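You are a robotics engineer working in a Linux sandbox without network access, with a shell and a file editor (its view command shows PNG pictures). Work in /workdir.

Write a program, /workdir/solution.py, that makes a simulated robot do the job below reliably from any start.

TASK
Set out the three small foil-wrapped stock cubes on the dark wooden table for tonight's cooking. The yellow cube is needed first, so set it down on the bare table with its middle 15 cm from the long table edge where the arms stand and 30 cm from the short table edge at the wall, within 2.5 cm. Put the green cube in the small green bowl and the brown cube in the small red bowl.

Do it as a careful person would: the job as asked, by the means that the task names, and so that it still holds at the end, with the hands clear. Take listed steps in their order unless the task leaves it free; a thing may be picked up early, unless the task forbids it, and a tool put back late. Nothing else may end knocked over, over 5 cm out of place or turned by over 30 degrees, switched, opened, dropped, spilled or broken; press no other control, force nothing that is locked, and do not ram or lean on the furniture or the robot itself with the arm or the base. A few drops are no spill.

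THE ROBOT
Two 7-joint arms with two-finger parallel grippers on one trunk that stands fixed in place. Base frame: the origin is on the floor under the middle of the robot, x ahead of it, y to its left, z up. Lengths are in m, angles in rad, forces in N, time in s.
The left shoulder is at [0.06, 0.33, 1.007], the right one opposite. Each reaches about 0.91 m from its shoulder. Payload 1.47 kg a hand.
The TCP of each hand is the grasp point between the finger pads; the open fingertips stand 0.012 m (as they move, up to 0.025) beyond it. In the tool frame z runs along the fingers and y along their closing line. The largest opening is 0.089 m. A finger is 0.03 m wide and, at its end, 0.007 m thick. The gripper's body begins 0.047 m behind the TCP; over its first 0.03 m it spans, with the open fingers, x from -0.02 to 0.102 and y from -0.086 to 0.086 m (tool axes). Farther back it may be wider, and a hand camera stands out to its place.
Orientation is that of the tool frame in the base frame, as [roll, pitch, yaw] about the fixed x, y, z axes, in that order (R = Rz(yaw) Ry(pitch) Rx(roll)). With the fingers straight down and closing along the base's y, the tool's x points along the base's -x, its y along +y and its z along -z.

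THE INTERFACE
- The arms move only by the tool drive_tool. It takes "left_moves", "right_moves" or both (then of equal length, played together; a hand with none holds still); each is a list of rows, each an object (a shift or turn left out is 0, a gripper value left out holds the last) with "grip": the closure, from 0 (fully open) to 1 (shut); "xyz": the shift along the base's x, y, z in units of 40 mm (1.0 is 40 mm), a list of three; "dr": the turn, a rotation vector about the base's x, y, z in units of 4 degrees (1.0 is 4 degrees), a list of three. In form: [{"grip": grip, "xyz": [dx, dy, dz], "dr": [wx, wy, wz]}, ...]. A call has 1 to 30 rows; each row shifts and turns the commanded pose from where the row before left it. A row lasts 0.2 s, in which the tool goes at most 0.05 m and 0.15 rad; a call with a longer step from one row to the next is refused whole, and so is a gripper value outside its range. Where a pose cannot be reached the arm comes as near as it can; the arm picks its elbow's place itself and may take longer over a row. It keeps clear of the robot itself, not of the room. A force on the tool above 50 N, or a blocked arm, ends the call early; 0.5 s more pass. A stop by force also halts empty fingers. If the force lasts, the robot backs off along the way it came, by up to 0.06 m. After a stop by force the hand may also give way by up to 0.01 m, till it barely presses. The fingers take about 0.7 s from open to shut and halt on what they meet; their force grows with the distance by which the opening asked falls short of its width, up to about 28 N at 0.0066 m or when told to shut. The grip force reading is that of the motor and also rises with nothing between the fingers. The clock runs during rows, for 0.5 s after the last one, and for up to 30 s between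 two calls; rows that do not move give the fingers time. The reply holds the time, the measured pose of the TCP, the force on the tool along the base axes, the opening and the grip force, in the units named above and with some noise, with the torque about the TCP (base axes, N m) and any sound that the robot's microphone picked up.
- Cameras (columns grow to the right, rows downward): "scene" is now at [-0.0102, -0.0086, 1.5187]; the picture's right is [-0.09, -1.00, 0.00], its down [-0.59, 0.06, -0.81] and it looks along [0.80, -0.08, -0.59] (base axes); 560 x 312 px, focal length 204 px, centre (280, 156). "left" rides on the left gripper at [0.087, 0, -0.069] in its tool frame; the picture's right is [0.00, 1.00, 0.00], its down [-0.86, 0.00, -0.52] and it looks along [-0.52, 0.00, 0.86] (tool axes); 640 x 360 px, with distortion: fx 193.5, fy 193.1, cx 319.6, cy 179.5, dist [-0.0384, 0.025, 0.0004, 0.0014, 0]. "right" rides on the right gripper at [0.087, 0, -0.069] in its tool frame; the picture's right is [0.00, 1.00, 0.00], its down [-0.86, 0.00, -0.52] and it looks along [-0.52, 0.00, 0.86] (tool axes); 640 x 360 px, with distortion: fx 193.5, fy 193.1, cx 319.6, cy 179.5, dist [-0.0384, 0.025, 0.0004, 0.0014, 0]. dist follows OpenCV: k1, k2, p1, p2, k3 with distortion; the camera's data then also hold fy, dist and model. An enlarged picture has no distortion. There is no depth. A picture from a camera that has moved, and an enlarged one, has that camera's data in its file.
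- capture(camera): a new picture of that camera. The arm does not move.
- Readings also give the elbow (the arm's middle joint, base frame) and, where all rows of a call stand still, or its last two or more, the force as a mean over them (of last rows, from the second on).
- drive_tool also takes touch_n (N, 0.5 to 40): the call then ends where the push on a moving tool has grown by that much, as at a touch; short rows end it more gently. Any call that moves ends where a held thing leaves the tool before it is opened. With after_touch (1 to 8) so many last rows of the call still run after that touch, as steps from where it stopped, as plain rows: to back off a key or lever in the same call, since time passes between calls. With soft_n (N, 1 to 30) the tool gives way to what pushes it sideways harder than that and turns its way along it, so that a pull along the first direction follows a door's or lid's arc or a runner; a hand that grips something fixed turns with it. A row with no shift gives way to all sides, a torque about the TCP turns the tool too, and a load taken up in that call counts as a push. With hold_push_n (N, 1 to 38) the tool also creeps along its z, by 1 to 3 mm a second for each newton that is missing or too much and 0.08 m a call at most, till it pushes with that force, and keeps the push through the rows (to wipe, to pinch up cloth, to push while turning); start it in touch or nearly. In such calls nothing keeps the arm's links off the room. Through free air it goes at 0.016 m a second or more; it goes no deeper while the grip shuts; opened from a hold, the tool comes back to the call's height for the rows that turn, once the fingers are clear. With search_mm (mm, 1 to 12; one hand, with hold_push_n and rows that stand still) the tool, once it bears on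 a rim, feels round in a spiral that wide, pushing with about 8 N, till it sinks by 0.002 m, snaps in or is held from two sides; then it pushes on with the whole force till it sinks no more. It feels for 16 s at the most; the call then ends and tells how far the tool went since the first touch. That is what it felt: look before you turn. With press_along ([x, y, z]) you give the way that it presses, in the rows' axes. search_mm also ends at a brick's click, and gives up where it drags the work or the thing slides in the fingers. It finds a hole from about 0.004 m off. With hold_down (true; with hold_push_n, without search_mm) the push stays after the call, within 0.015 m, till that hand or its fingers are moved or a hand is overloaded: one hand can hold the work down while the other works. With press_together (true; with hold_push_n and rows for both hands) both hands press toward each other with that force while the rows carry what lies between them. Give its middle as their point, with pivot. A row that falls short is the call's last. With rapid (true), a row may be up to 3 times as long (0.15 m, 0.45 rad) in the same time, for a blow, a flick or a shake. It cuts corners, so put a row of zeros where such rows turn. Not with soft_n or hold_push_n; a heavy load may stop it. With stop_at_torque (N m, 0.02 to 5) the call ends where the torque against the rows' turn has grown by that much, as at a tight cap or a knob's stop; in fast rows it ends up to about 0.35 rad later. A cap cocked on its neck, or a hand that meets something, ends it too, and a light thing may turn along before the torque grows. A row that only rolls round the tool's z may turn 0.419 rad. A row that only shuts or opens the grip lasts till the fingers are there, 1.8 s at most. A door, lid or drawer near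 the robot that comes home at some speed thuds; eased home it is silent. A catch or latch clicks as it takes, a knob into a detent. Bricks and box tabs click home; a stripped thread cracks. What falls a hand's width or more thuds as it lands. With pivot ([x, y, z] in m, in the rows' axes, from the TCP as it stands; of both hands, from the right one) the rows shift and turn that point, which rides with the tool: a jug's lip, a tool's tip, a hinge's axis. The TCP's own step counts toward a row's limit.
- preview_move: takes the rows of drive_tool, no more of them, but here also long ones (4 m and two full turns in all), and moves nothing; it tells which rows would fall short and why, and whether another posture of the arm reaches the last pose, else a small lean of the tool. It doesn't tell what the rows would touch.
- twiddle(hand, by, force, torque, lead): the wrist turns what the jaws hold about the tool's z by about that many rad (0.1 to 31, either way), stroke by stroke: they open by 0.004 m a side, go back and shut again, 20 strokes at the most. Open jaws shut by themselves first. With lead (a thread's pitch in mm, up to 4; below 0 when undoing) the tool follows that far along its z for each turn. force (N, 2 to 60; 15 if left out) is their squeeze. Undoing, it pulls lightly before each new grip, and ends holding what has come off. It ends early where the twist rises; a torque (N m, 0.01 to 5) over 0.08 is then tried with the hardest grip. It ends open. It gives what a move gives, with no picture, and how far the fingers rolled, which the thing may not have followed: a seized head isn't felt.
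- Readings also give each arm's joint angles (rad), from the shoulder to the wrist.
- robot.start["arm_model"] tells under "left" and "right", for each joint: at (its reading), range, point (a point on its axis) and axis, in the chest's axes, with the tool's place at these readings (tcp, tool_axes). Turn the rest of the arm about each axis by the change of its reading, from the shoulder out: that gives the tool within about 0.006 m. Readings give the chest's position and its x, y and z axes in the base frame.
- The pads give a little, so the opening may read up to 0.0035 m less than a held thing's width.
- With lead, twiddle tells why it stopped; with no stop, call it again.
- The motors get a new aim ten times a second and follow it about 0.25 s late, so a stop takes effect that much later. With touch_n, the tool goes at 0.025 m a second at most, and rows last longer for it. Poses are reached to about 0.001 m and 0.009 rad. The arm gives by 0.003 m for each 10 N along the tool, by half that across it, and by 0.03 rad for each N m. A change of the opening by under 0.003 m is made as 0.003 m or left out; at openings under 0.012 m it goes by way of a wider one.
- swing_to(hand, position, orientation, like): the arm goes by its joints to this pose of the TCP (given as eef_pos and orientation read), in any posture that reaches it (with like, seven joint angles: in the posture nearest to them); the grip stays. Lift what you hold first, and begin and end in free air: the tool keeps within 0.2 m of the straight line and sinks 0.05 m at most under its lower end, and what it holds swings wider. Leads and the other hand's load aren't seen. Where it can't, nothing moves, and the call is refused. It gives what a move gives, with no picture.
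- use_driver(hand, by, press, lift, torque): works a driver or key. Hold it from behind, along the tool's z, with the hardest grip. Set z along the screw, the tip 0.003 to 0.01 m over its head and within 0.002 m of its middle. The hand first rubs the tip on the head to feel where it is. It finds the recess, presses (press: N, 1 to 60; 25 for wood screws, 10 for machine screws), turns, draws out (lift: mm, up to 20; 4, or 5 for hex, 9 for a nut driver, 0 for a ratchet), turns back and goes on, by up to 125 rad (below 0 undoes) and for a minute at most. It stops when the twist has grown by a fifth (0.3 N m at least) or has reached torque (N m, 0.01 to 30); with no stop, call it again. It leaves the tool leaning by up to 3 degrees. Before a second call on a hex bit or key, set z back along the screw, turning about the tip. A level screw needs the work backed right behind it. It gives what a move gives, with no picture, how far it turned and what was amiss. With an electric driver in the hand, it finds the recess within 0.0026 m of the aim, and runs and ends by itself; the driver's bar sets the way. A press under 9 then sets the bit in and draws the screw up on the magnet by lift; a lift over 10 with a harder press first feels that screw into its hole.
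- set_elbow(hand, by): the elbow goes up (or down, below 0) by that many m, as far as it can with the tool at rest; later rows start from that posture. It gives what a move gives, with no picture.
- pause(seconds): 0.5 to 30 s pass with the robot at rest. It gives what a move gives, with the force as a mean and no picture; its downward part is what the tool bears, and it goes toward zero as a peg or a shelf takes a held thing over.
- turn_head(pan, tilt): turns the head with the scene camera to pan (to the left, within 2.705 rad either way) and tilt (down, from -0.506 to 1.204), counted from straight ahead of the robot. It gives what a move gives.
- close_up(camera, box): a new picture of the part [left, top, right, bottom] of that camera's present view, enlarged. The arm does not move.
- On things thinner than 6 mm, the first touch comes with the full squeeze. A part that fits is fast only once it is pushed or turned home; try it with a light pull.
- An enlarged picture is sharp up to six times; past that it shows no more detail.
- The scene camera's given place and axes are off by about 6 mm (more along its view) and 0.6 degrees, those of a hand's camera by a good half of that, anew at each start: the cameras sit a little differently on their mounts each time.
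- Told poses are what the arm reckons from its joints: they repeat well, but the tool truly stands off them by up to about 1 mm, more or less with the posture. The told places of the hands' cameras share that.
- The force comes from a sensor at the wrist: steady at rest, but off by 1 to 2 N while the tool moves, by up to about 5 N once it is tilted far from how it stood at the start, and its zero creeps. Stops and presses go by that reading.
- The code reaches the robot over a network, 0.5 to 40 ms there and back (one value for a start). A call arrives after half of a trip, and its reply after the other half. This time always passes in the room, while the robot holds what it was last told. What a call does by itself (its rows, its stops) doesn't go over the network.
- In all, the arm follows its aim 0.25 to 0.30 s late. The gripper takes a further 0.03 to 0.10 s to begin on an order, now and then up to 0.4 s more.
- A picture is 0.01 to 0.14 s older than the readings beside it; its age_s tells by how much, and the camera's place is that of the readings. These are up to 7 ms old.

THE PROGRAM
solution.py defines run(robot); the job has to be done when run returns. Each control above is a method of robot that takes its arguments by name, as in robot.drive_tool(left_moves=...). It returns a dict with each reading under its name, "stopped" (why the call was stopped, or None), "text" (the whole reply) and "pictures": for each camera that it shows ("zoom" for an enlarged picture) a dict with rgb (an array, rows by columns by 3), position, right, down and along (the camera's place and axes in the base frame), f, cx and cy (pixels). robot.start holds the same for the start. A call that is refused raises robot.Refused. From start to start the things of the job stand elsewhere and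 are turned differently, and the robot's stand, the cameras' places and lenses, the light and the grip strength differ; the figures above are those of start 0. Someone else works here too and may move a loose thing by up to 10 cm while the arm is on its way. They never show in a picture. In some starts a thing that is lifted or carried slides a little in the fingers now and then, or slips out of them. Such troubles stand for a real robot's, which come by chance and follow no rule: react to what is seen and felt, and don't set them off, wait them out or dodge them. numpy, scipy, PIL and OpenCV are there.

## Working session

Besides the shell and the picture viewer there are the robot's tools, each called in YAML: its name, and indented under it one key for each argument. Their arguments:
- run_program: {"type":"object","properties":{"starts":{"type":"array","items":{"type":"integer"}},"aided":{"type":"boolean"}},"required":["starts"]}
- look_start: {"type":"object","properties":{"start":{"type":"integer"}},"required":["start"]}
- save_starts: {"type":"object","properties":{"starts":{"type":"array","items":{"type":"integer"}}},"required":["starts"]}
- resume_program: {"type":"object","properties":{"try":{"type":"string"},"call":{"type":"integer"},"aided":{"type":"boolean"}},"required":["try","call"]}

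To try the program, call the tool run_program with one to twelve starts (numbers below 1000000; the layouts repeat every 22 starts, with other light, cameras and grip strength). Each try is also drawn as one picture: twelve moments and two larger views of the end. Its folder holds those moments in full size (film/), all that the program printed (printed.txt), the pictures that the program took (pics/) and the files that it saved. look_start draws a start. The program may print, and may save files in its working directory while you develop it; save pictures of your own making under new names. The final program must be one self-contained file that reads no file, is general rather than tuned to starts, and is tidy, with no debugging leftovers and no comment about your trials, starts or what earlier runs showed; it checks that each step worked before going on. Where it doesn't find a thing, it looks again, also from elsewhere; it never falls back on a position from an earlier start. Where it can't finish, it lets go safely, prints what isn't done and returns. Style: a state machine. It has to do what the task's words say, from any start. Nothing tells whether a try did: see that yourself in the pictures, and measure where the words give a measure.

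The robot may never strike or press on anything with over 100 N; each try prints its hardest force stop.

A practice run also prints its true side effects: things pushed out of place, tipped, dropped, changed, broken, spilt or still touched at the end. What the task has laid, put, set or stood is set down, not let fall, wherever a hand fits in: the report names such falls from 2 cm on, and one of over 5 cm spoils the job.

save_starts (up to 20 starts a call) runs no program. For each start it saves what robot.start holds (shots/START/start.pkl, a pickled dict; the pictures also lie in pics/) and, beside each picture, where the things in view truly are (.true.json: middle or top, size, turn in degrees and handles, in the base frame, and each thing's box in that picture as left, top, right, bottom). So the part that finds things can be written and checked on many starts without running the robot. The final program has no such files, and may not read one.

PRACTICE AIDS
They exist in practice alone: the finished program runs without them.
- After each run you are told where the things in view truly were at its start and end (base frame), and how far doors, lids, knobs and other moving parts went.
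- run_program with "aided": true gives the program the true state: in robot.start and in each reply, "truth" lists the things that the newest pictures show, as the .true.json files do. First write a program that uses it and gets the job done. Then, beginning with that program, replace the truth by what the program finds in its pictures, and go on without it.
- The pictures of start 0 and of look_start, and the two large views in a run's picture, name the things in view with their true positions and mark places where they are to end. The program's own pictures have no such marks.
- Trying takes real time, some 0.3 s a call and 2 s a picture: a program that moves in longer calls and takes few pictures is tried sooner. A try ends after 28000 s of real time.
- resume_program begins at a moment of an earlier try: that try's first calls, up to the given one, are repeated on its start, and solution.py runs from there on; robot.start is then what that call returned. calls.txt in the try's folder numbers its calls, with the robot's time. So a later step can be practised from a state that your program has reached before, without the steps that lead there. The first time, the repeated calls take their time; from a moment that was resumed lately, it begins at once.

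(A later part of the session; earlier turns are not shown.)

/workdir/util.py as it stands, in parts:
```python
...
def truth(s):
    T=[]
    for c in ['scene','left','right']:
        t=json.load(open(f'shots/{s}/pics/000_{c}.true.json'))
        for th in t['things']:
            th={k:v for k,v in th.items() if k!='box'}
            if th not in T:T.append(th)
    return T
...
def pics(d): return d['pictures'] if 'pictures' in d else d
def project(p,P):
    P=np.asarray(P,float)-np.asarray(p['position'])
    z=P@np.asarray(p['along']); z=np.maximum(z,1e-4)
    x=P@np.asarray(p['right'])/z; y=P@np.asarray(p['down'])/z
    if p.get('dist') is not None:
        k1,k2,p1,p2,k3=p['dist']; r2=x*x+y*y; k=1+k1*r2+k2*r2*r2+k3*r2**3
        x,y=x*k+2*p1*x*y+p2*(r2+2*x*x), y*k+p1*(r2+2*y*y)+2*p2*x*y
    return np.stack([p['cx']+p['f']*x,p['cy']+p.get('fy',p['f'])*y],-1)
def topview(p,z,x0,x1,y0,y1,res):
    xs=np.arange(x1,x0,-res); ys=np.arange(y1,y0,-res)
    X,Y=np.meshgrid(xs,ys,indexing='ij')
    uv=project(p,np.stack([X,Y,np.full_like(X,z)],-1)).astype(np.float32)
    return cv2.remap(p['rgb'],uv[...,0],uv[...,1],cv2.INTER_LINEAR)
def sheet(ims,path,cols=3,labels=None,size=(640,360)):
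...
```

View /workdir/pics/e3.png

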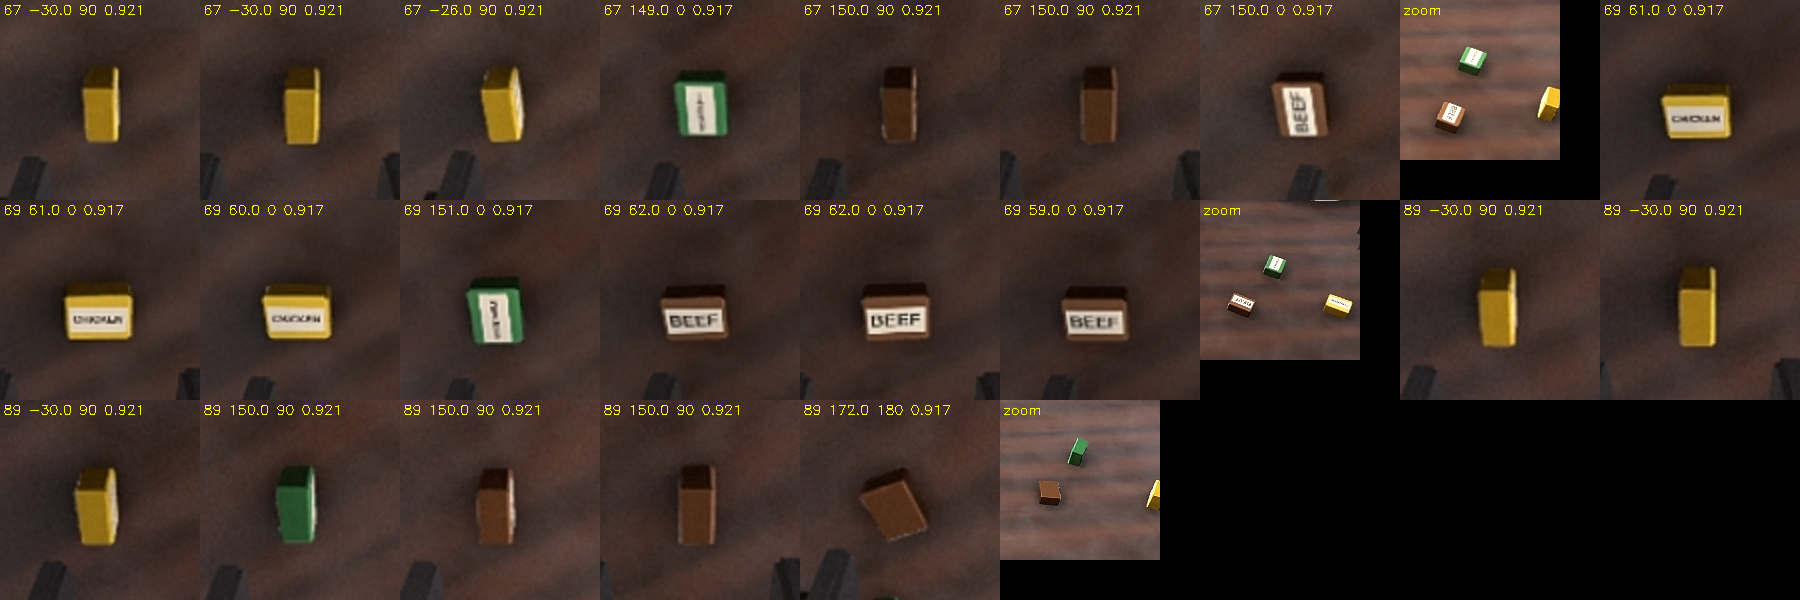

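```bash
cd /workdir; cat >> util.py <<'E'
import glob,re
def logs(pattern='runs/00[4-7]*/log.pkl'):
    for f in sorted(glob.glob(pattern)):
        yield f.split('/')[1],pickle.load(open(f,'rb'))
E
cat > stats.py <<'E'
from util import *
S={}
def hsv(c):
    h=cv2.cvtColor(np.float32(c).reshape(1,1,3)/255,cv2.COLOR_RGB2HSV)[0,0]; return [(h[0]+60)%360-60,h[1],h[2]*255]
def samp(p,P):
    uv=project(p,P)
    if (uv<2).any() or (uv[:,0]>p['rgb'].shape[1]-3).any() or (uv[:,1]>p['rgb'].shape[0]-3).any(): return None
    return np.median(p['rgb'][uv[:,1].astype(int),uv[:,0].astype(int)],0)
el=[]
for r,L in logs('runs/00[4-6]*/log.pkl'):
    fx=[t for l in L for t in l[3] if t['name'].startswith('edge')][0]['top']
    el.append((fx[1]-0.3,[l[4]['right_elbow'][1] for l in L if l[0] in('start','scene')][0],min(l[4]['right_elbow'][1] for l in L if l[0]!='start')))
    for name,cam,p,T,st in L:
        if not name.startswith('hover') and not name.startswith('zoom'): continue
        kind=name[:4]
        for t in T:
            if 'centre' not in t: continue
            c=np.array(t['centre'])
            if kind=='hove' and np.linalg.norm(c[:2]-st[cam+'_eef_pos'][:2])>0.04: continue
            if t['name']=='prep bowl':
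                a=np.linspace(0,6.28,40); v=samp(p,c+np.stack([.03*np.cos(a),.03*np.sin(a),0*a+.02],1))
                if v is not None:
                    h=hsv(v); S.setdefault((kind,'green bowl' if h[0]>60 else 'red bowl'),[]).append(h)
            if 'cube' in t['name']:
                a=np.linspace(0,6.28,40); v=samp(p,c+np.stack([.04*np.cos(a),.04*np.sin(a),0*a-.007],1))
                if v is not None: S.setdefault((kind,'table'),[]).append(hsv(v))
                g=np.stack(np.meshgrid(np.linspace(-.03,.03,60),np.linspace(-.03,.03,60),[.007]),-1).reshape(-1,3)
                uv=project(p,c+g).astype(int)
                if (uv<0).any() or (uv[:,0]>=p['rgb'].shape[1]).any() or (uv[:,1]>=p['rgb'].shape[0]).any(): continue
                px=cv2.GaussianBlur(p['rgb'],(0,0),0.7)[uv[:,1],uv[:,0]].astype(float)
                key=px[:,1]-px[:,0] if t['name'][0]=='v' else px[:,:2].mean(1)-px[:,2]*1.25
                S.setdefault((kind,t['name']),[]).append(hsv(np.median(px[np.argsort(-key)[:150]],0)))
                S.setdefault((kind,'label'),[]).append(hsv(np.median(px[np.argsort(-px[:,2])[:150]],0)))
np.set_printoptions(precision=2,suppress=True)
for k in sorted(S): print(k,len(S[k]),*[np.percentile(np.array(S[k])[:,i],[0,10,50,90,100]) for i in range(3)])
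print(np.array(sorted(el)).T)
E
python3 stats.py
python3 -c "
from util import *
ims=[]
L=pickle.load(open('runs/003_start0/d.pkl','rb'))['pictures']['zoom']
ims.append(topview(L,0.924,0.474,0.524,-0.102,-0.052,0.000125))
for r,Lg in list(logs('runs/005*/log.pkl'))[:2]:
  for name,cam,p,T,st in Lg:
    if name=='zoomR':
        c=[t for t in T if t['name']=='prep bowl']; c=min(c,key=lambda t:t['centre'][1])['centre']
        ims.append(topview(p,0.951,c[0]-.08,c[0]+.08,c[1]-.08,c[1]+.08,0.0004))
sheet(ims,'pics/e4.png',size=(400,400))"
```

```text
('hove', 'beef stock cube') 22 [ 1.02 19.82 21.89 23.34 25.33] [0.4  0.42 0.48 0.55 0.66] [ 85.5   91.6  113.   132.45 149.  ]
('hove', 'chicken stock cube') 22 [38.44 43.09 44.9  46.9  49.01] [0.61 0.61 0.7  0.73 0.76] [177.  184.6 208.5 243.  251. ]
('hove', 'green bowl') 17 [ 95.71 117.36 125.66 132.07 133.93] [0.3  0.33 0.36 0.43 0.44] [52.  53.3 64.  70.7 73. ]
('hove', 'label') 66 [25.71 29.53 37.39 49.09 65.  ] [0.04 0.07 0.14 0.22 0.33] [185.   201.25 224.75 245.5  255.  ]
('hove', 'red bowl') 18 [-0.85 -0.15  1.06  2.17  2.42] [0.62 0.63 0.65 0.69 0.7 ] [ 78.5   84.8  109.   123.15 127.5 ]
('hove', 'table') 66 [ 7.2  10.91 15.14 18.36 23.33] [0.2  0.24 0.33 0.4  0.52] [ 52.    57.    67.   108.75 139.  ]
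('hove', 'vegetable stock cube') 22 [102.5  118.5  121.59 128.42 133.47] [0.36 0.37 0.41 0.43 0.45] [ 95.   103.6  112.25 126.6  127.5 ]
('zoom', 'beef stock cube') 26 [ 0.71 20.89 23.04 24.46 25.26] [0.44 0.45 0.48 0.54 0.64] [ 54.   105.   143.25 168.5  195.5 ]
('zoom', 'chicken stock cube') 30 [38.99 44.08 50.48 55.13 56.64] [0.47 0.51 0.57 0.73 0.87] [136.   167.35 230.75 248.   249.  ]
('zoom', 'green bowl') 19 [112.5  115.12 125.31 130.11 135.9 ] [0.26 0.28 0.33 0.39 0.42] [ 95.  111.9 125.  152.1 163. ]
('zoom', 'label') 84 [ 25.2   34.29  60.   120.   175.71] [0.   0.02 0.04 0.1  0.19] [226.   239.15 249.5  254.   255.  ]
('zoom', 'red bowl') 20 [-3.66 -0.33  1.    2.42  3.31] [0.53 0.56 0.61 0.64 0.66] [137.5  149.9  165.5  186.95 209.5 ]
('zoom', 'table') 79 [ 6.98 11.74 15.21 18.25 20.43] [0.18 0.24 0.32 0.36 0.41] [ 74.   83.7  95.5 106.7 128.5]
('zoom', 'vegetable stock cube') 28 [116.44 118.5  123.03 128.97 137.03] [0.3  0.33 0.36 0.39 0.43] [136.  147.8 168.5 186.6 193. ]
[[-0.55 -0.55 -0.55 -0.55 -0.55 -0.55 -0.5  -0.5  -0.5  -0.5  -0.5  -0.5
  -0.5  -0.5  -0.5  -0.5  -0.5  -0.5  -0.45 -0.45 -0.45 -0.45]
 [-0.44 -0.43 -0.43 -0.4  -0.4  -0.4  -0.43 -0.42 -0.42 -0.41 -0.38 -0.37
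  -0.36 -0.35 -0.35 -0.34 -0.34 -0.34 -0.39 -0.38 -0.34 -0.33]
 [-0.43 -0.42 -0.41 -0.43 -0.39 -0.44 -0.43 -0.4  -0.42 -0.41 -0.43 -0.42
  -0.4  -0.39 -0.37 -0.37 -0.37 -0.39 -0.39 -0.4  -0.37 -0.37]]
```

View /workdir/pics/e4.png

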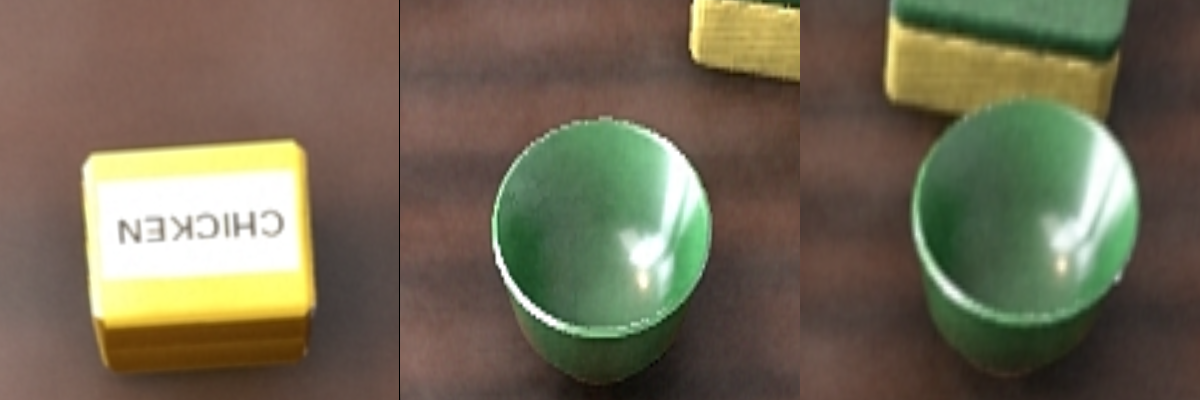

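```bash
mkdir -p /workdir/parts; cd /workdir; cat > parts/1_head.py <<'E'
"""Set out three stock cubes: yellow on a measured spot, green and brown in their bowls.

The robot first measures the table: its height by touch, its edges with a hand camera.
The scene camera then finds the cubes and bowls, and a hand camera fixes each of them
from close by just before the hand goes down. Every step is checked by the fingers, the
force sensor or a picture, and a step that failed is planned anew.

Lengths are in m and angles in rad, in the base frame unless noted.
"""
from dataclasses import dataclass, replace
from enum import Enum, auto
from itertools import product

import cv2
import numpy as np
from scipy.spatial.transform import Rotation

# The job, in its order: each cube and where it goes.
SPOT = "spot"
GOALS = {"yellow cube": SPOT, "green cube": "green bowl", "brown cube": "red bowl"}
SPOT_FROM_FRONT, SPOT_FROM_WALL = 0.15, 0.30
SPOT_TOLERANCE = 0.014      # of the 0.025 allowed; the rest is kept for measuring errors

# The things.
CUBE_STANCES = ((0.028, 0.022, 0.014), (0.028, 0.014, 0.022), (0.022, 0.014, 0.028))
LABEL = (0.025, 0.012)      # the white label on a cube's top
CUBE_HUES = {"brown cube": (5, 33), "yellow cube": (33, 75), "green cube": (75, 175)}
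BOWLS = ("green bowl", "red bowl")
BOWL_WALL = np.array([(0.021, 0.000), (0.031, 0.012), (0.039, 0.026), (0.044, 0.041)])
RIM_RADIUS, RIM_HEIGHT = BOWL_WALL[-1]
BOWL_FLOOR = 0.006
WORK_DEPTH, WORK_LENGTH = 0.44, 1.12    # the part of the table that the arms can work on

# The robot.
SIDES = {"left": 1, "right": -1}
FULL_OPENING = 0.089
FINGER_TIP = 0.025          # from the TCP to the tips of nearly shut fingers
FINGER_HALF_WIDTH = 0.015
UP = np.array([0.0, 0.0, 1.0])


class Setback(Exception):
    """A step did not work out and has to be planned anew."""


def norm(vectors):
    return np.linalg.norm(vectors, axis=-1)


def direction(angle):
    return np.stack([np.cos(angle), np.sin(angle)], axis=-1)


def at_height(xy, z):
    xy = np.asarray(xy)
    return np.concatenate([xy, np.broadcast_to(z, xy.shape[:-1])[..., None]], axis=-1)


def grid(*axes):
    return np.stack(np.meshgrid(*axes, indexing="ij"), axis=-1)


def ramp(values, low, high):
    return np.clip((values - low) / (high - low), 0.0, 1.0)


def nearest_turn(angle, near, period=2 * np.pi):
    """The angle, give or take whole periods, that lies nearest to another."""
    return angle + period * np.round((near - angle) / period)


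@dataclass
class Table:
    """The table's top, with its corner between the front edge and the edge at the wall."""
    top: float
    corner: np.ndarray
    turn: float

    @property
    def axes(self):
        """Rows: away from the front edge, away from the wall's edge."""
        return direction(self.turn + np.array([0.0, np.pi / 2]))

    def point(self, from_edges):
        return self.corner + np.asarray(from_edges) @ self.axes

    def from_edges(self, xy):
        return (np.asarray(xy)[..., :2] - self.corner) @ self.axes.T


@dataclass
class Thing:
    """A cube or bowl as last seen."""
    xy: np.ndarray
    base: float                 # the height that it stands on
    score: float
    yaw: float = 0.0            # of a cube's longer level side
    size: tuple = ()            # a cube's length, width and height as it lies
    seen_close: bool = False


def hand_parts(opening):
    """The hand as convex parts in the tool frame, each a near and a far cross-section."""
    def section(x, y, z):
        return np.array([(a, b, z) for a in x for b in y])

    gap, across = opening / 2, (-FINGER_HALF_WIDTH, FINGER_HALF_WIDTH)
    parts = []
    for side in (1, -1):
        parts.append((section(across, side * np.array([gap, gap + 0.007]), FINGER_TIP),
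                      section(across, side * np.array([gap, gap + 0.014]), -0.012)))
        parts.append((section(across, side * np.array([gap, gap + 0.021]), -0.012),
                      section(across, side * np.array([0.012, gap + 0.045]), -0.062)))
    parts.append((section((-0.035, 0.035), (-0.05, 0.05), -0.060),
                  section((-0.045, 0.045), (-0.05, 0.05), -0.140)))
    return parts


CAMERA_PART = (np.array([(x, y, -0.047) for x in (0.06, 0.102) for y in (-0.02, 0.02)]),
               np.array([(x, y, -0.090) for x in (0.06, 0.102) for y in (-0.02, 0.02)]))

E
cat > parts/2_vision.py <<'E'

# ---------------------------------------------------------------------------- seeing

class View:
    """One picture and its camera. What is hidden or out of the picture reads as NaN."""

    def __init__(self, picture, hidden_parts=()):
        self.camera = picture
        self.position = np.asarray(picture["position"], float)
        self.axes = np.array([picture[key] for key in ("right", "down", "along")], float)
        self.rgb = cv2.GaussianBlur(np.asarray(picture["rgb"], np.float32), (0, 0), 0.7)
        hidden = np.zeros(self.rgb.shape[:2], np.uint8)
        for points in hidden_parts:
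            pixels = np.clip(self.project(points), -2000, 2000).astype(np.int32)
            cv2.fillConvexPoly(hidden, cv2.convexHull(pixels), 1)
        self.rgb[cv2.dilate(hidden, np.ones((11, 11), np.uint8)) > 0] = np.nan
        self.tone = np.log(self.rgb + 12)     # differences of it don't depend on the light

    def project(self, points):
        local = ((points - self.position) @ self.axes.T).astype(np.float32)
        depth = np.maximum(local[..., 2], 1e-3)
        x, y = np.clip(local[..., 0] / depth, -3, 3), np.clip(local[..., 1] / depth, -3, 3)
        camera = self.camera
        if camera.get("dist") is not None:
            k1, k2, p1, p2, k3 = map(float, camera["dist"])
            r2 = x * x + y * y
            radial = 1 + r2 * (k1 + r2 * (k2 + r2 * k3))
            x, y = (x * radial + 2 * p1 * x * y + p2 * (r2 + 2 * x * x),
                    y * radial + 2 * p2 * x * y + p1 * (r2 + 2 * y * y))
        return np.stack([camera["cx"] + camera["f"] * x,
                         camera["cy"] + camera.get("fy", camera["f"]) * y], axis=-1)

    def sample(self, image, points):
        pixels = self.project(points).astype(np.float32)
        rows = pixels.reshape(len(pixels), -1, 2)
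        values = cv2.remap(image, rows, None, cv2.INTER_LINEAR, borderValue=(np.nan,) * 3)
        return values.reshape(pixels.shape[:-1] + image.shape[2:])


def mean_of_seen(values, axis=-1, least=0.5):
    """The mean of the values that aren't NaN; it fades where too few of them are."""
    seen = np.sum(~np.isnan(values), axis=axis)
    return np.nansum(values, axis=axis) / np.maximum(seen, least * values.shape[axis])


def contrast(tone, other):
    """From 0 for the same colour toward 1 for a clear edge."""
    difference = norm(tone - other)
    return difference / (difference + 0.3)


def peaks(image, count, apart):
    """The indices of the highest positive local maxima, highest first."""
    highest = cv2.dilate(image, np.ones((2 * apart + 1,) * 2, np.uint8))
    rows, columns = np.nonzero((image >= highest) & (image > 0))
    order = np.argsort(-image[rows, columns])[:count]
    return list(zip(rows[order], columns[order]))


def climb(score, start, steps, rounds=3):
    """Maximise a score of rows of parameters on ever finer grids around the start."""
    offsets = grid(*[np.arange(-2, 3)] * len(start)).reshape(-1, len(start))
    best, steps = np.asarray(start, float), np.asarray(steps, float)
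    for _ in range(rounds):
        trials = best + offsets * steps
        scores = score(trials)
        best, steps = trials[np.argmax(scores)], steps / 2
    return best, float(np.max(scores))


def guess_table_height(view, other):
    """The height of the level plane on which two cameras' pictures agree best."""
    cells = grid(np.arange(0.42, 0.78, 0.004), np.arange(-0.6, 0.4, 0.004))
    heights = np.arange(0.6, 1.06, 0.005)

    def detail(source, z):
        flat = source.sample(source.tone, at_height(cells, z))
        return np.tanh(4 * (cv2.blur(flat, (3, 3)) - np.roll(cv2.blur(flat, (3, 3)), 3, axis=1)))

    def agreement(z):
        a, b = detail(view, z), detail(other, z)
        return np.nansum(a * b) / max(np.nansum(a * a + b * b), 1e-6)

    return float(max(heights, key=agreement))


def find_edge(view, top, origin, outward, span, reach):
    """A point on the dark table's edge and the angle of the edge's outward normal.

    The edge is sought over the span along it, and within reach of the origin across it.
    """
    along = np.linspace(*span, 60)

    def step_in_brightness(lines):
        normal, tangent = direction(lines[:, 1:]), direction(lines[:, 1:] + np.pi / 2)
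        points = origin + lines[:, :1, None] * normal + along[:, None] * tangent
        outer, inner = (view.sample(view.tone, at_height(points + side * normal, top)).mean(-1)
                        for side in (0.004, -0.004))
        return mean_of_seen(np.tanh(outer - inner))

    lines = grid(np.arange(-reach, reach, 0.003), outward + np.radians(np.arange(-9, 10)))
    lines = lines.reshape(-1, 2)
    start = lines[np.argmax(step_in_brightness(lines))]
    (offset, angle), score = climb(step_in_brightness, start, (0.001, 0.006))
    if score < 0.2:
        raise Setback("an edge of the table is not to be seen")
    return origin + offset * direction(angle), angle


def find_table(view, top, near, reach):
    """The table whose front corner at the wall lies within reach of a point."""
    front, outward = find_edge(view, top, near + (0.0, reach), np.pi, (-0.22, -0.02), reach)
    table = Table(top, front, outward - np.pi)
    origin = table.point((0.0, table.from_edges(near)[1]))
    side, sideward = find_edge(view, top, origin, outward + np.pi / 2, (0.02, 0.22), reach)
    if abs(sideward - outward - np.pi / 2) > np.radians(5):
        raise Setback("the table's edges don't meet at a right angle")
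    normals = direction(np.array([outward, sideward]))
    return replace(table, corner=np.linalg.solve(normals, np.sum(normals * [front, side], 1)))


def search_cells(table, step, near):
    """A grid over the working part of the table, or over as much of it as is near a point."""
    low, high = np.array([0.004, 0.004]), np.array([WORK_DEPTH, WORK_LENGTH])
    if near is not None:
        middle = np.clip(table.from_edges(near), low, high)
        low, high = np.maximum(low, middle - 0.19), np.minimum(high, middle + 0.19)
    return table.point(grid(*(np.arange(a, b, step) for a, b in zip(low, high))))


def bowl_colour(view, name):
    """How much each pixel has the colour of that bowl, from 0 to 1."""
    red, green, blue = np.moveaxis(view.tone, -1, 0)
    if name == "green bowl":
        return ramp(green - red, 0.02, 0.14)
    return ramp(red - 2 * green + blue, 0.25, 0.45)


def find_bowl(view, table, name, near=None):
    """The best match of that bowl's rim and outline, or None."""
    colour, rim_z = bowl_colour(view, name), table.top + RIM_HEIGHT
    radial = direction(np.linspace(0, 2 * np.pi, 48, endpoint=False))

    def match(centres):
        def ring(radius, height):
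            return at_height(centres[:, None] + radius * radial, table.top + height)

        toward_camera = view.position[:2] - centres.mean(0)
        slope = radial @ toward_camera / (view.position[2] - rim_z)
        outmost = np.argmax(BOWL_WALL[:, 0] - slope[:, None] * BOWL_WALL[:, 1], axis=1)
        radius, height = BOWL_WALL[outmost, :1], BOWL_WALL[outmost, 1]
        within = view.sample(colour, ring(RIM_RADIUS - 0.005, RIM_HEIGHT))
        beyond = view.sample(colour, ring(radius + 0.005, height))
        edge = contrast(view.sample(view.tone, ring(radius - 0.003, height)),
                        view.sample(view.tone, ring(radius + 0.003, height)))
        return mean_of_seen((0.25 + 0.75 * within) * (1 - 0.75 * beyond) * edge, least=0.55)

    cells = search_cells(table, 0.004, near)
    filled = cv2.blur(np.nan_to_num(view.sample(colour, at_height(cells, rim_z))), (17, 17))
    offsets = grid(*[np.arange(-0.036, 0.037, 0.003)] * 2).reshape(-1, 2)
    found = []
    for index in peaks(filled - 0.2, count=4, apart=6):
        trials = cells[index] + offsets
        xy, score = climb(match, trials[np.argmax(match(trials))], (0.001, 0.001), rounds=2)
        found.append(Thing(xy, table.top, score))
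    best = max(found, key=lambda bowl: bowl.score, default=None)
    return best if best is not None and best.score > BOWL_SCORE else None


def cube_match(view, poses, base, size, labelled):
    """How well the picture's edges follow a cube's, for each row of x, y and yaw."""
    normals = direction(poses[:, 2:] + np.arange(4) * np.pi / 2)[:, :, None]
    tangents = normals[..., ::-1] * (-1, 1)

    def outline(sides, z):
        half = np.tile(sides, 2)[:, None, None] / 2
        along = np.roll(half, 1) * np.array([-0.75, -0.25, 0.25, 0.75])[:, None]
        points = poses[:, None, None, :2] + half * normals + along * tangents
        inner, outer = (view.sample(view.tone, at_height(points + side * normals, z))
                        for side in (-0.0014, 0.0014))
        strength = contrast(inner.mean(2), outer.mean(2)) + contrast(inner, outer).min(2)
        return np.nan_to_num(strength / 2 - 0.3) * np.roll(half, 1).ravel() / 0.05

    toward_camera = (view.position[:2] - poses[:, None, :2]) / (view.position[2] - base)
    face_shown = ramp(np.sum(normals[:, :, 0] * toward_camera, -1) * size[2], 0.0015, 0.005)
    edges = (outline(size[:2], base + size[2]) * (1 - 0.4 * face_shown)
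             + outline(size[:2], base) * 0.4 * face_shown)
    if labelled:
        edges = edges + outline(LABEL, base + size[2])
    return edges.sum(1)


def fit_cube(view, xy, base):
    """The cube that best explains the picture around a point, in any of its stances."""
    shifts = np.arange(-0.008, 0.0081, 0.002)
    trials = grid(xy[0] + shifts, xy[1] + shifts, np.radians(np.arange(0, 180, 12)))
    trials = trials.reshape(-1, 3)
    fits = []
    for size, labelled in [(CUBE_STANCES[0], True)] + [(size, False) for size in CUBE_STANCES]:
        def match(poses):
            return cube_match(view, poses, base, size, labelled)
        pose, score = climb(match, trials[np.argmax(match(trials))], (0.0008, 0.0008, 0.07), 2)
        fits.append(Thing(pose[:2], base, score, pose[2], size))
    return max(fits, key=lambda cube: cube.score)


def cube_name(view, cube):
    """Which cube that is, by the colour of its top beside the label; None if it is none."""
    beside = grid(np.linspace(-0.35, 0.35, 6), (-0.38, 0.38)).reshape(-1, 2) * cube.size[:2]
    points = cube.xy + beside @ direction(cube.yaw + np.array([0.0, np.pi / 2]))
    colours = view.sample(view.rgb, at_height(points, cube.base + cube.size[2]))
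    if np.isnan(colours).any():
        return None
    colour = np.median(colours, axis=0).reshape(1, 1, 3)
    hue, saturation, _ = cv2.cvtColor(colour, cv2.COLOR_RGB2HSV).ravel()
    names = [name for name, (low, high) in CUBE_HUES.items() if low <= hue < high]
    return names[0] if names and saturation > 0.15 else None


def find_cubes(view, table, bowls, near=None):
    """The cubes in the picture by name, on the table or in one of the bowls."""
    cells = search_cells(table, 0.002, near)
    tone = view.sample(view.tone, at_height(cells, table.top + CUBE_STANCES[0][2]))
    seen = ~np.isnan(tone[..., 0])
    if not seen.any():
        return {}
    standing_out = np.zeros(seen.shape, np.float32)
    for trait, weight in ((tone[..., 1] - tone[..., 2] + 1, 3.0), (tone[..., 1] - 2, 1.0)):
        levels = np.clip(60 * np.where(seen, trait, np.nanmedian(trait)), 0, 255).astype(np.uint8)
        above = cv2.subtract(levels, cv2.medianBlur(levels, 29)) / 60
        standing_out += np.tanh(weight * above) * seen
    standing_out = cv2.GaussianBlur(standing_out, (0, 0), 3.0)

    cubes = {}
    for index in peaks(standing_out - 0.2, count=12, apart=6):
        in_bowl = any(norm(cells[index] - bowl.xy) < 0.7 * RIM_RADIUS for bowl in bowls)
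        cube = fit_cube(view, cells[index], table.top + BOWL_FLOOR * in_bowl)
        name = cube_name(view, cube)
        if name and cube.score > (cubes[name].score if name in cubes else CUBE_SCORE):
            cubes[name] = cube
    return cubes

BOWL_SCORE=0.1
CUBE_SCORE=0.1
E
cat > mk.sh <<'E'
cat parts/[0-9]_*.py > sol.py
E
sh mk.sh
cat > vt.py <<'E'
from util import *
import sol,time
from scipy.spatial.transform import Rotation as Rot
NM={'chic':'yellow cube','vege':'green cube','beef':'brown cube'}
def mkview(cam,p,st):
    parts=[]
    if cam!='scene':
        R=Rot.from_euler('xyz',st[cam+'_orientation']); t=np.array(st[cam+'_eef_pos'])
        parts=[R.apply(np.vstack(q))+t for q in sol.hand_parts(st[cam+'_gripper_width'])]
    return sol.View(p,parts)
def table_of(L):
    e=[t for l in L for t in l[3] if t['name'].startswith('edge')][0]['top']
    return sol.Table(0.91,np.array([e[0]-0.14,e[1]-0.3]),0.0)
if __name__=='__main__':
    ims=[]
    for r,L in list(logs())[3:6]:
        for name,cam,p,T,st in L:
            if name in('hover beef stock cube','hover prep bowl') and len(ims)<4:
                v=mkview(cam,p,st); im=p['rgb'].copy(); m=np.isnan(v.rgb[...,0]); im[m]=im[m]//2+np.uint8([0,60,100]); ims.append(im)
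    sheet(ims,'pics/e5.png',cols=2)
    Z=[]
    for s in range(40):
        d=start(s); P=pics(d); t0=time.time()
        vl,vr=mkview('left',P['left'],d),mkview('right',P['right'],d)
        z=sol.guess_table_height(vl,vr); e=[t for t in truth(s) if t['name'].startswith('edge')][0]['top']
        try:
            tb=sol.find_table(vr,z,np.array([0.5,-0.55]),0.2); Z.append([z,*(tb.corner-[e[0]-.14,e[1]-.3]),np.degrees(tb.turn),time.time()-t0])
        except sol.Setback as ex: print(s,z,ex)
    np.set_printoptions(precision=3,suppress=True,linewidth=200); print(np.percentile(Z,[0,10,50,90,100],axis=0).T)
    Z=[]
    for r,L in logs('runs/00[56]*/log.pkl'):
        for name,cam,p,T,st in L:
            if name=='corner':
                t=table_of(L); tb=sol.find_table(mkview(cam,p,st),0.91,t.corner+[0.02,-0.02],0.06); Z.append([*(tb.point((.15,.3))-t.point((.15,.3))),np.degrees(tb.turn)])
    print(np.array(Z).T)
E
python3 vt.py
```

```text
8 0.6 an edge of the table is not to be seen
17 0.615 an edge of the table is not to be seen
19 0.9250000000000003 an edge of the table is not to be seen
26 0.9050000000000002 an edge of the table is not to be seen
39 0.6 an edge of the table is not to be seen
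[[ 0.64   0.912  0.925  0.94   0.96 ]
 [-0.033 -0.027 -0.016 -0.006  0.164]
 [-0.25   0.008  0.019  0.033  0.05 ]
 [-0.656 -0.331  0.57   1.531  2.   ]
 [ 0.16   0.162  0.17   0.185  0.191]]
[[-0.    -0.005 -0.003 -0.003 -0.004 -0.006 -0.005 -0.004 -0.002  0.001 -0.001  0.     0.001 -0.003 -0.002 -0.003  0.002  0.   ]
 [ 0.006  0.009  0.009  0.011  0.009  0.009  0.003  0.     0.005  0.011  0.01   0.009  0.008  0.007  0.003  0.006  0.003  0.006]
 [ 0.602  0.344  0.602  0.117  0.859  0.914  0.57   1.086  0.516  0.742  0.141  1.     0.344  0.859  0.344  0.258  0.258  0.688]]
```

View /workdir/pics/e5.png

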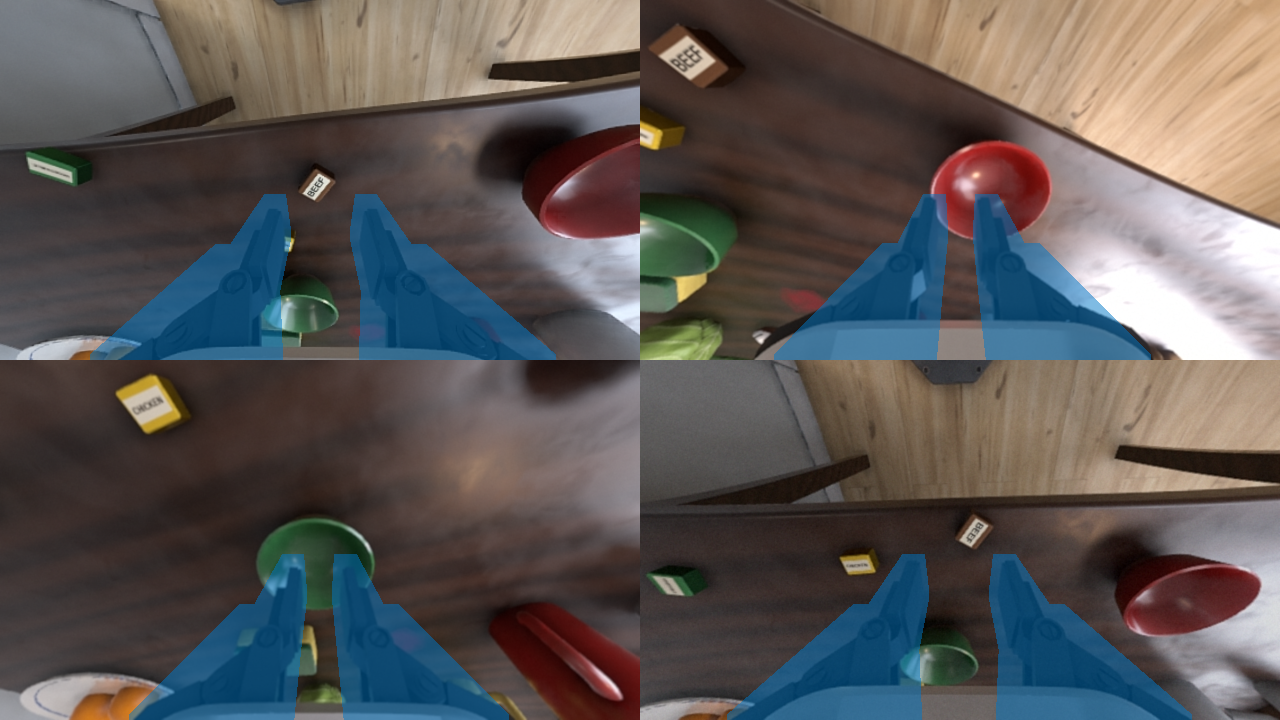

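```bash
cd /workdir; python3 - <<'E'
s=open('parts/2_vision.py').read()
a=s.index("def guess_table_height"); b=s.index("def find_table(")
s=s[:a]+'''def guess_table_height(view, other):
    """The height of the level plane on which the colours in two pictures agree best."""
    cells = grid(np.arange(0.42, 0.90, 0.004), np.arange(-0.6, 0.4, 0.004))

    def colour_steps(source, z):
        hues = cv2.blur(np.diff(source.sample(source.tone, at_height(cells, z))), (3, 3))
        return np.tanh(3 * (hues[:, 3:] - hues[:, :-3]))

    def agreement(z):
        return np.nansum(colour_steps(view, z) * colour_steps(other, z))

    return float(max(np.arange(0.70, 1.08, 0.005), key=agreement))


def find_edge(view, top, origin, outward, span, reach):
    """A point on the dark table's edge and the angle of the edge's outward normal.

    The edge is sought over the span along it, and within reach of the origin across it.
    """
    along = np.linspace(*span, 80)

    def either_side(image, lines, apart):
        normal, tangent = direction(lines[:, 1:]), direction(lines[:, 1:] + np.pi / 2)
        points = origin + lines[:, :1, None] * normal + along[:, None] * tangent
        return (view.sample(image, at_height(points + side * normal, top)).mean(-1)
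                for side in (apart, -apart))

    def steepness(lines):
        outer, inner = either_side(view.rgb, lines, 0.0015)
        return mean_of_seen(outer - inner)

    lines = grid(np.arange(-reach, reach, 0.003), outward + np.radians(np.arange(-9, 10)))
    lines = lines.reshape(-1, 2)
    outer, inner = either_side(view.tone, lines, 0.006)
    brighter_outside = mean_of_seen(np.tanh(2 * (outer - inner)))
    if brighter_outside.max() < 0.3:
        raise Setback("an edge of the table is not to be seen")
    (offset, angle), _ = climb(steepness, lines[np.argmax(brighter_outside)], (0.003, 0.015), 5)
    return origin + offset * direction(angle), angle


'''+s[b:]
open('parts/2_vision.py','w').write(s)
s=open('parts/1_head.py').read()
s=s.replace("section((-0.035, 0.035), (-0.05, 0.05), -0.060)","section((-0.025, 0.025), (-0.05, 0.05), -0.047)")
open('parts/1_head.py','w').write(s)
E
sh mk.sh; python3 vt.py
cat > vt2.py <<'E'
from vt import *
import sys,multiprocessing as mp
def one(a):
    r,L=a; tb=table_of(L); out=[]
    for i,(name,cam,p,T,st) in enumerate(L):
        if not name.startswith(('hover','zoom','park')): continue
        v=mkview(cam,p,st); near=np.array(st[cam+'_eef_pos'][:2]) if name.startswith('hover') else None
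        t0=time.time()
        B={n:sol.find_bowl(v,tb,n,near) for n in sol.BOWLS}
        C=sol.find_cubes(v,tb,[b for b in B.values() if b and b.score>0.35],near)
        dt=time.time()-t0
        allT=T+[t for l in L for t in l[3] if t['name']=='prep bowl']
        for n,th in {**B,**C}.items():
            if th is None: continue
            c=[t for t in allT if (t['name']=='prep bowl' if 'bowl' in n else NM.get(t['name'][:4])==n)]
            t=min(c,key=lambda t:np.linalg.norm(th.xy-t['centre'][:2]),default=None)
            e=th.xy-t['centre'][:2] if t else np.array([9,9.])
            dy=(np.degrees(th.yaw)-t['yaw']+90)%180-90 if t and 'cube' in n else 0
            out.append((r,i,name,n,th.score,e,dy,th.size,t and t['centre'][2],dt,0 if near is None else np.linalg.norm(th.xy-near),th.xy))
        if near is not None:
            for t in T:
                if t['name'][:4] in NM and np.linalg.norm(near-t['centre'][:2])<0.04 and NM[t['name'][:4]] not in C: print('MISS',r,i,name)
    return out
if __name__=='__main__':
    cv2.setNumThreads(1)
    R=sum(mp.Pool(2).map(one,list(logs())),[]); pickle.dump(R,open('R.pkl','wb'))
    np.set_printoptions(precision=3,suppress=True,linewidth=200)
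    print('time',np.percentile([r[9] for r in R],[50,100]))
    for kind in ['zoom','park','hoverN','hoverF']:
        for n in list(sol.BOWLS)+list(NM.values()):
            S=[r for r in R if r[2].startswith(kind[:5 if kind[0]=='h' else 4]) and r[3]==n and (kind[0]!='h' or (r[10]<0.04)==(kind=='hoverN'))]
            G=[r for r in S if np.linalg.norm(r[5])<(0.03 if kind=='zoom' else 0.015)]; Bd=[r for r in S if not any(r is g for g in G)]
            print(kind,n,len(G),'score',np.percentile([r[4] for r in G],[0,10,50]) if G else '','err',np.percentile([np.linalg.norm(r[5]) for r in G],[50,100]) if G else '','yaw %.0f'%max([abs(r[6]) for r in G]+[0]),'| false',len(Bd),np.sort([r[4] for r in Bd])[::-1][:4])
E
python3 vt2.py
```

```text
19 0.9200000000000002 an edge of the table is not to be seen
[[ 0.715  0.877  0.925  0.95   0.965]
 [-0.051 -0.036 -0.021  0.007  0.117]
 [-0.151 -0.036  0.021  0.042  0.055]
 [-1.67  -0.377 -0.021  0.35   2.363]
 [ 0.182  0.188  0.196  0.207  0.21 ]]
[[ 0.003 -0.001 -0.     0.    -0.    -0.002 -0.001 -0.001  0.001  0.005  0.002  0.003  0.004  0.     0.001  0.     0.005  0.003]
 [ 0.004  0.007  0.008  0.011  0.007  0.007  0.001 -0.001  0.003  0.009  0.009  0.007  0.006  0.004  0.001  0.005  0.001  0.004]
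 [-0.021 -0.397  0.    -0.215  0.248  0.335 -0.074  0.57  -0.141  0.107 -0.248  0.389 -0.074  0.087 -0.128 -0.107 -0.302  0.194]]
MISS 005_start45 12 hover beef stock cube
MISS 005_start46 12 hover beef stock cube
MISS 007_start89 3 hover chicken
MISS 007_start67 3 hover chicken
time [0.497 0.672]
zoom green bowl 36 score [0.566 0.595 0.648] err [0.009 0.019] yaw 0 | false 10 [0.586 0.507 0.498 0.411]
zoom red bowl 27 score [0.331 0.492 0.595] err [0.009 0.023] yaw 0 | false 10 [0.233 0.198 0.185 0.174]
zoom yellow cube 36 score [0.265 0.433 0.705] err [0.008 0.02 ] yaw 46 | false 11 [0.278 0.26  0.206 0.202]
zoom green cube 32 score [0.239 0.653 0.784] err [0.007 0.017] yaw 26 | false 10 [0.223 0.215 0.214 0.214]
zoom brown cube 32 score [0.247 0.582 0.714] err [0.007 0.026] yaw 4 | false 0 []
park green bowl 24 score [0.425 0.519 0.589] err [0.005 0.015] yaw 0 | false 4 [0.524 0.405 0.404 0.375]
park red bowl 2 score [0.574 0.577 0.588] err [0.004 0.006] yaw 0 | false 24 [0.334 0.323 0.322 0.316]
park yellow cube 17 score [0.376 0.488 0.683] err [0.004 0.011] yaw 2 | false 4 [0.471 0.434 0.331 0.122]
park green cube 18 score [0.337 0.64  0.704] err [0.004 0.013] yaw 73 | false 7 [0.289 0.282 0.279 0.213]
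park brown cube 19 score [0.179 0.508 0.662] err [0.004 0.013] yaw 15 | false 2 [0.318 0.109]
hoverN green bowl 15 score [0.613 0.661 0.717] err [0.004 0.009] yaw 0 | false 0 []
hoverN red bowl 18 score [0.643 0.684 0.744] err [0.005 0.007] yaw 0 | false 0 []
hoverN yellow cube 29 score [0.296 0.449 0.812] err [0.003 0.009] yaw 30 | false 1 [0.607]
hoverN green cube 24 score [0.392 0.759 0.831] err [0.003 0.007] yaw 24 | false 5 [0.269 0.231 0.196 0.188]
hoverN brown cube 28 score [0.254 0.299 0.724] err [0.003 0.007] yaw 4 | false 2 [0.236 0.185]
hoverF green bowl 64 score [0.234 0.347 0.561] err [0.005 0.014] yaw 0 | false 8 [0.566 0.494 0.482 0.457]
hoverF red bowl 32 score [0.283 0.393 0.547] err [0.006 0.013] yaw 0 | false 29 [0.625 0.488 0.441 0.437]
hoverF yellow cube 43 score [0.334 0.416 0.784] err [0.004 0.012] yaw 66 | false 12 [0.218 0.168 0.165 0.163]
hoverF green cube 24 score [0.273 0.713 0.802] err [0.003 0.012] yaw 2 | false 28 [0.359 0.341 0.333 0.313]
hoverF brown cube 26 score [0.461 0.533 0.707] err [0.003 0.015] yaw 5 | false 12 [0.502 0.481 0.45  0.431]
```

```bash
cd /workdir; cat > vt3.py <<'E'
from vt import *
import sys
R=pickle.load(open('R.pkl','rb')); LL=dict(logs())
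def crop(r,i,xy,half):
    p=LL[r][i][2]; u,v=project(p,[*xy,0.93]).astype(int); im=cv2.copyMakeBorder(p['rgb'],200,200,200,200,0).copy()
    u=np.clip(u,-100,700);v=np.clip(v,-100,420); cv2.circle(im,(int(u+200),int(v+200)),1,(0,255,255),-1)
    return im[v+200-half:v+200+half,u+200-half:u+200+half]
bad=lambda r:np.linalg.norm(r[5])>(0.03 if r[2].startswith('zoom') else 0.015)
sel=[]
for kind in ['bowl','cube']:
    S=[r for r in R if kind in r[3] and not r[2].startswith('park')]
    sel+=sorted([r for r in S if bad(r)],key=lambda r:-r[4])[:10]
    sel+=sorted([r for r in S if not bad(r) and (r[10]<0.13)],key=lambda r:r[4])[:10]
sheet([crop(r[0],r[1],r[11],70 if 'bowl' in r[3] else 40) for r in sel],'pics/e6.png',cols=10,size=(180,180),labels=[f"{r[0][9:]}/{r[1]} {r[3][0]} {r[4]:.2f} {np.linalg.norm(r[5])*1000:.0f}" for r in sel])
E
python3 vt3.py
```

```text
(no output)
```

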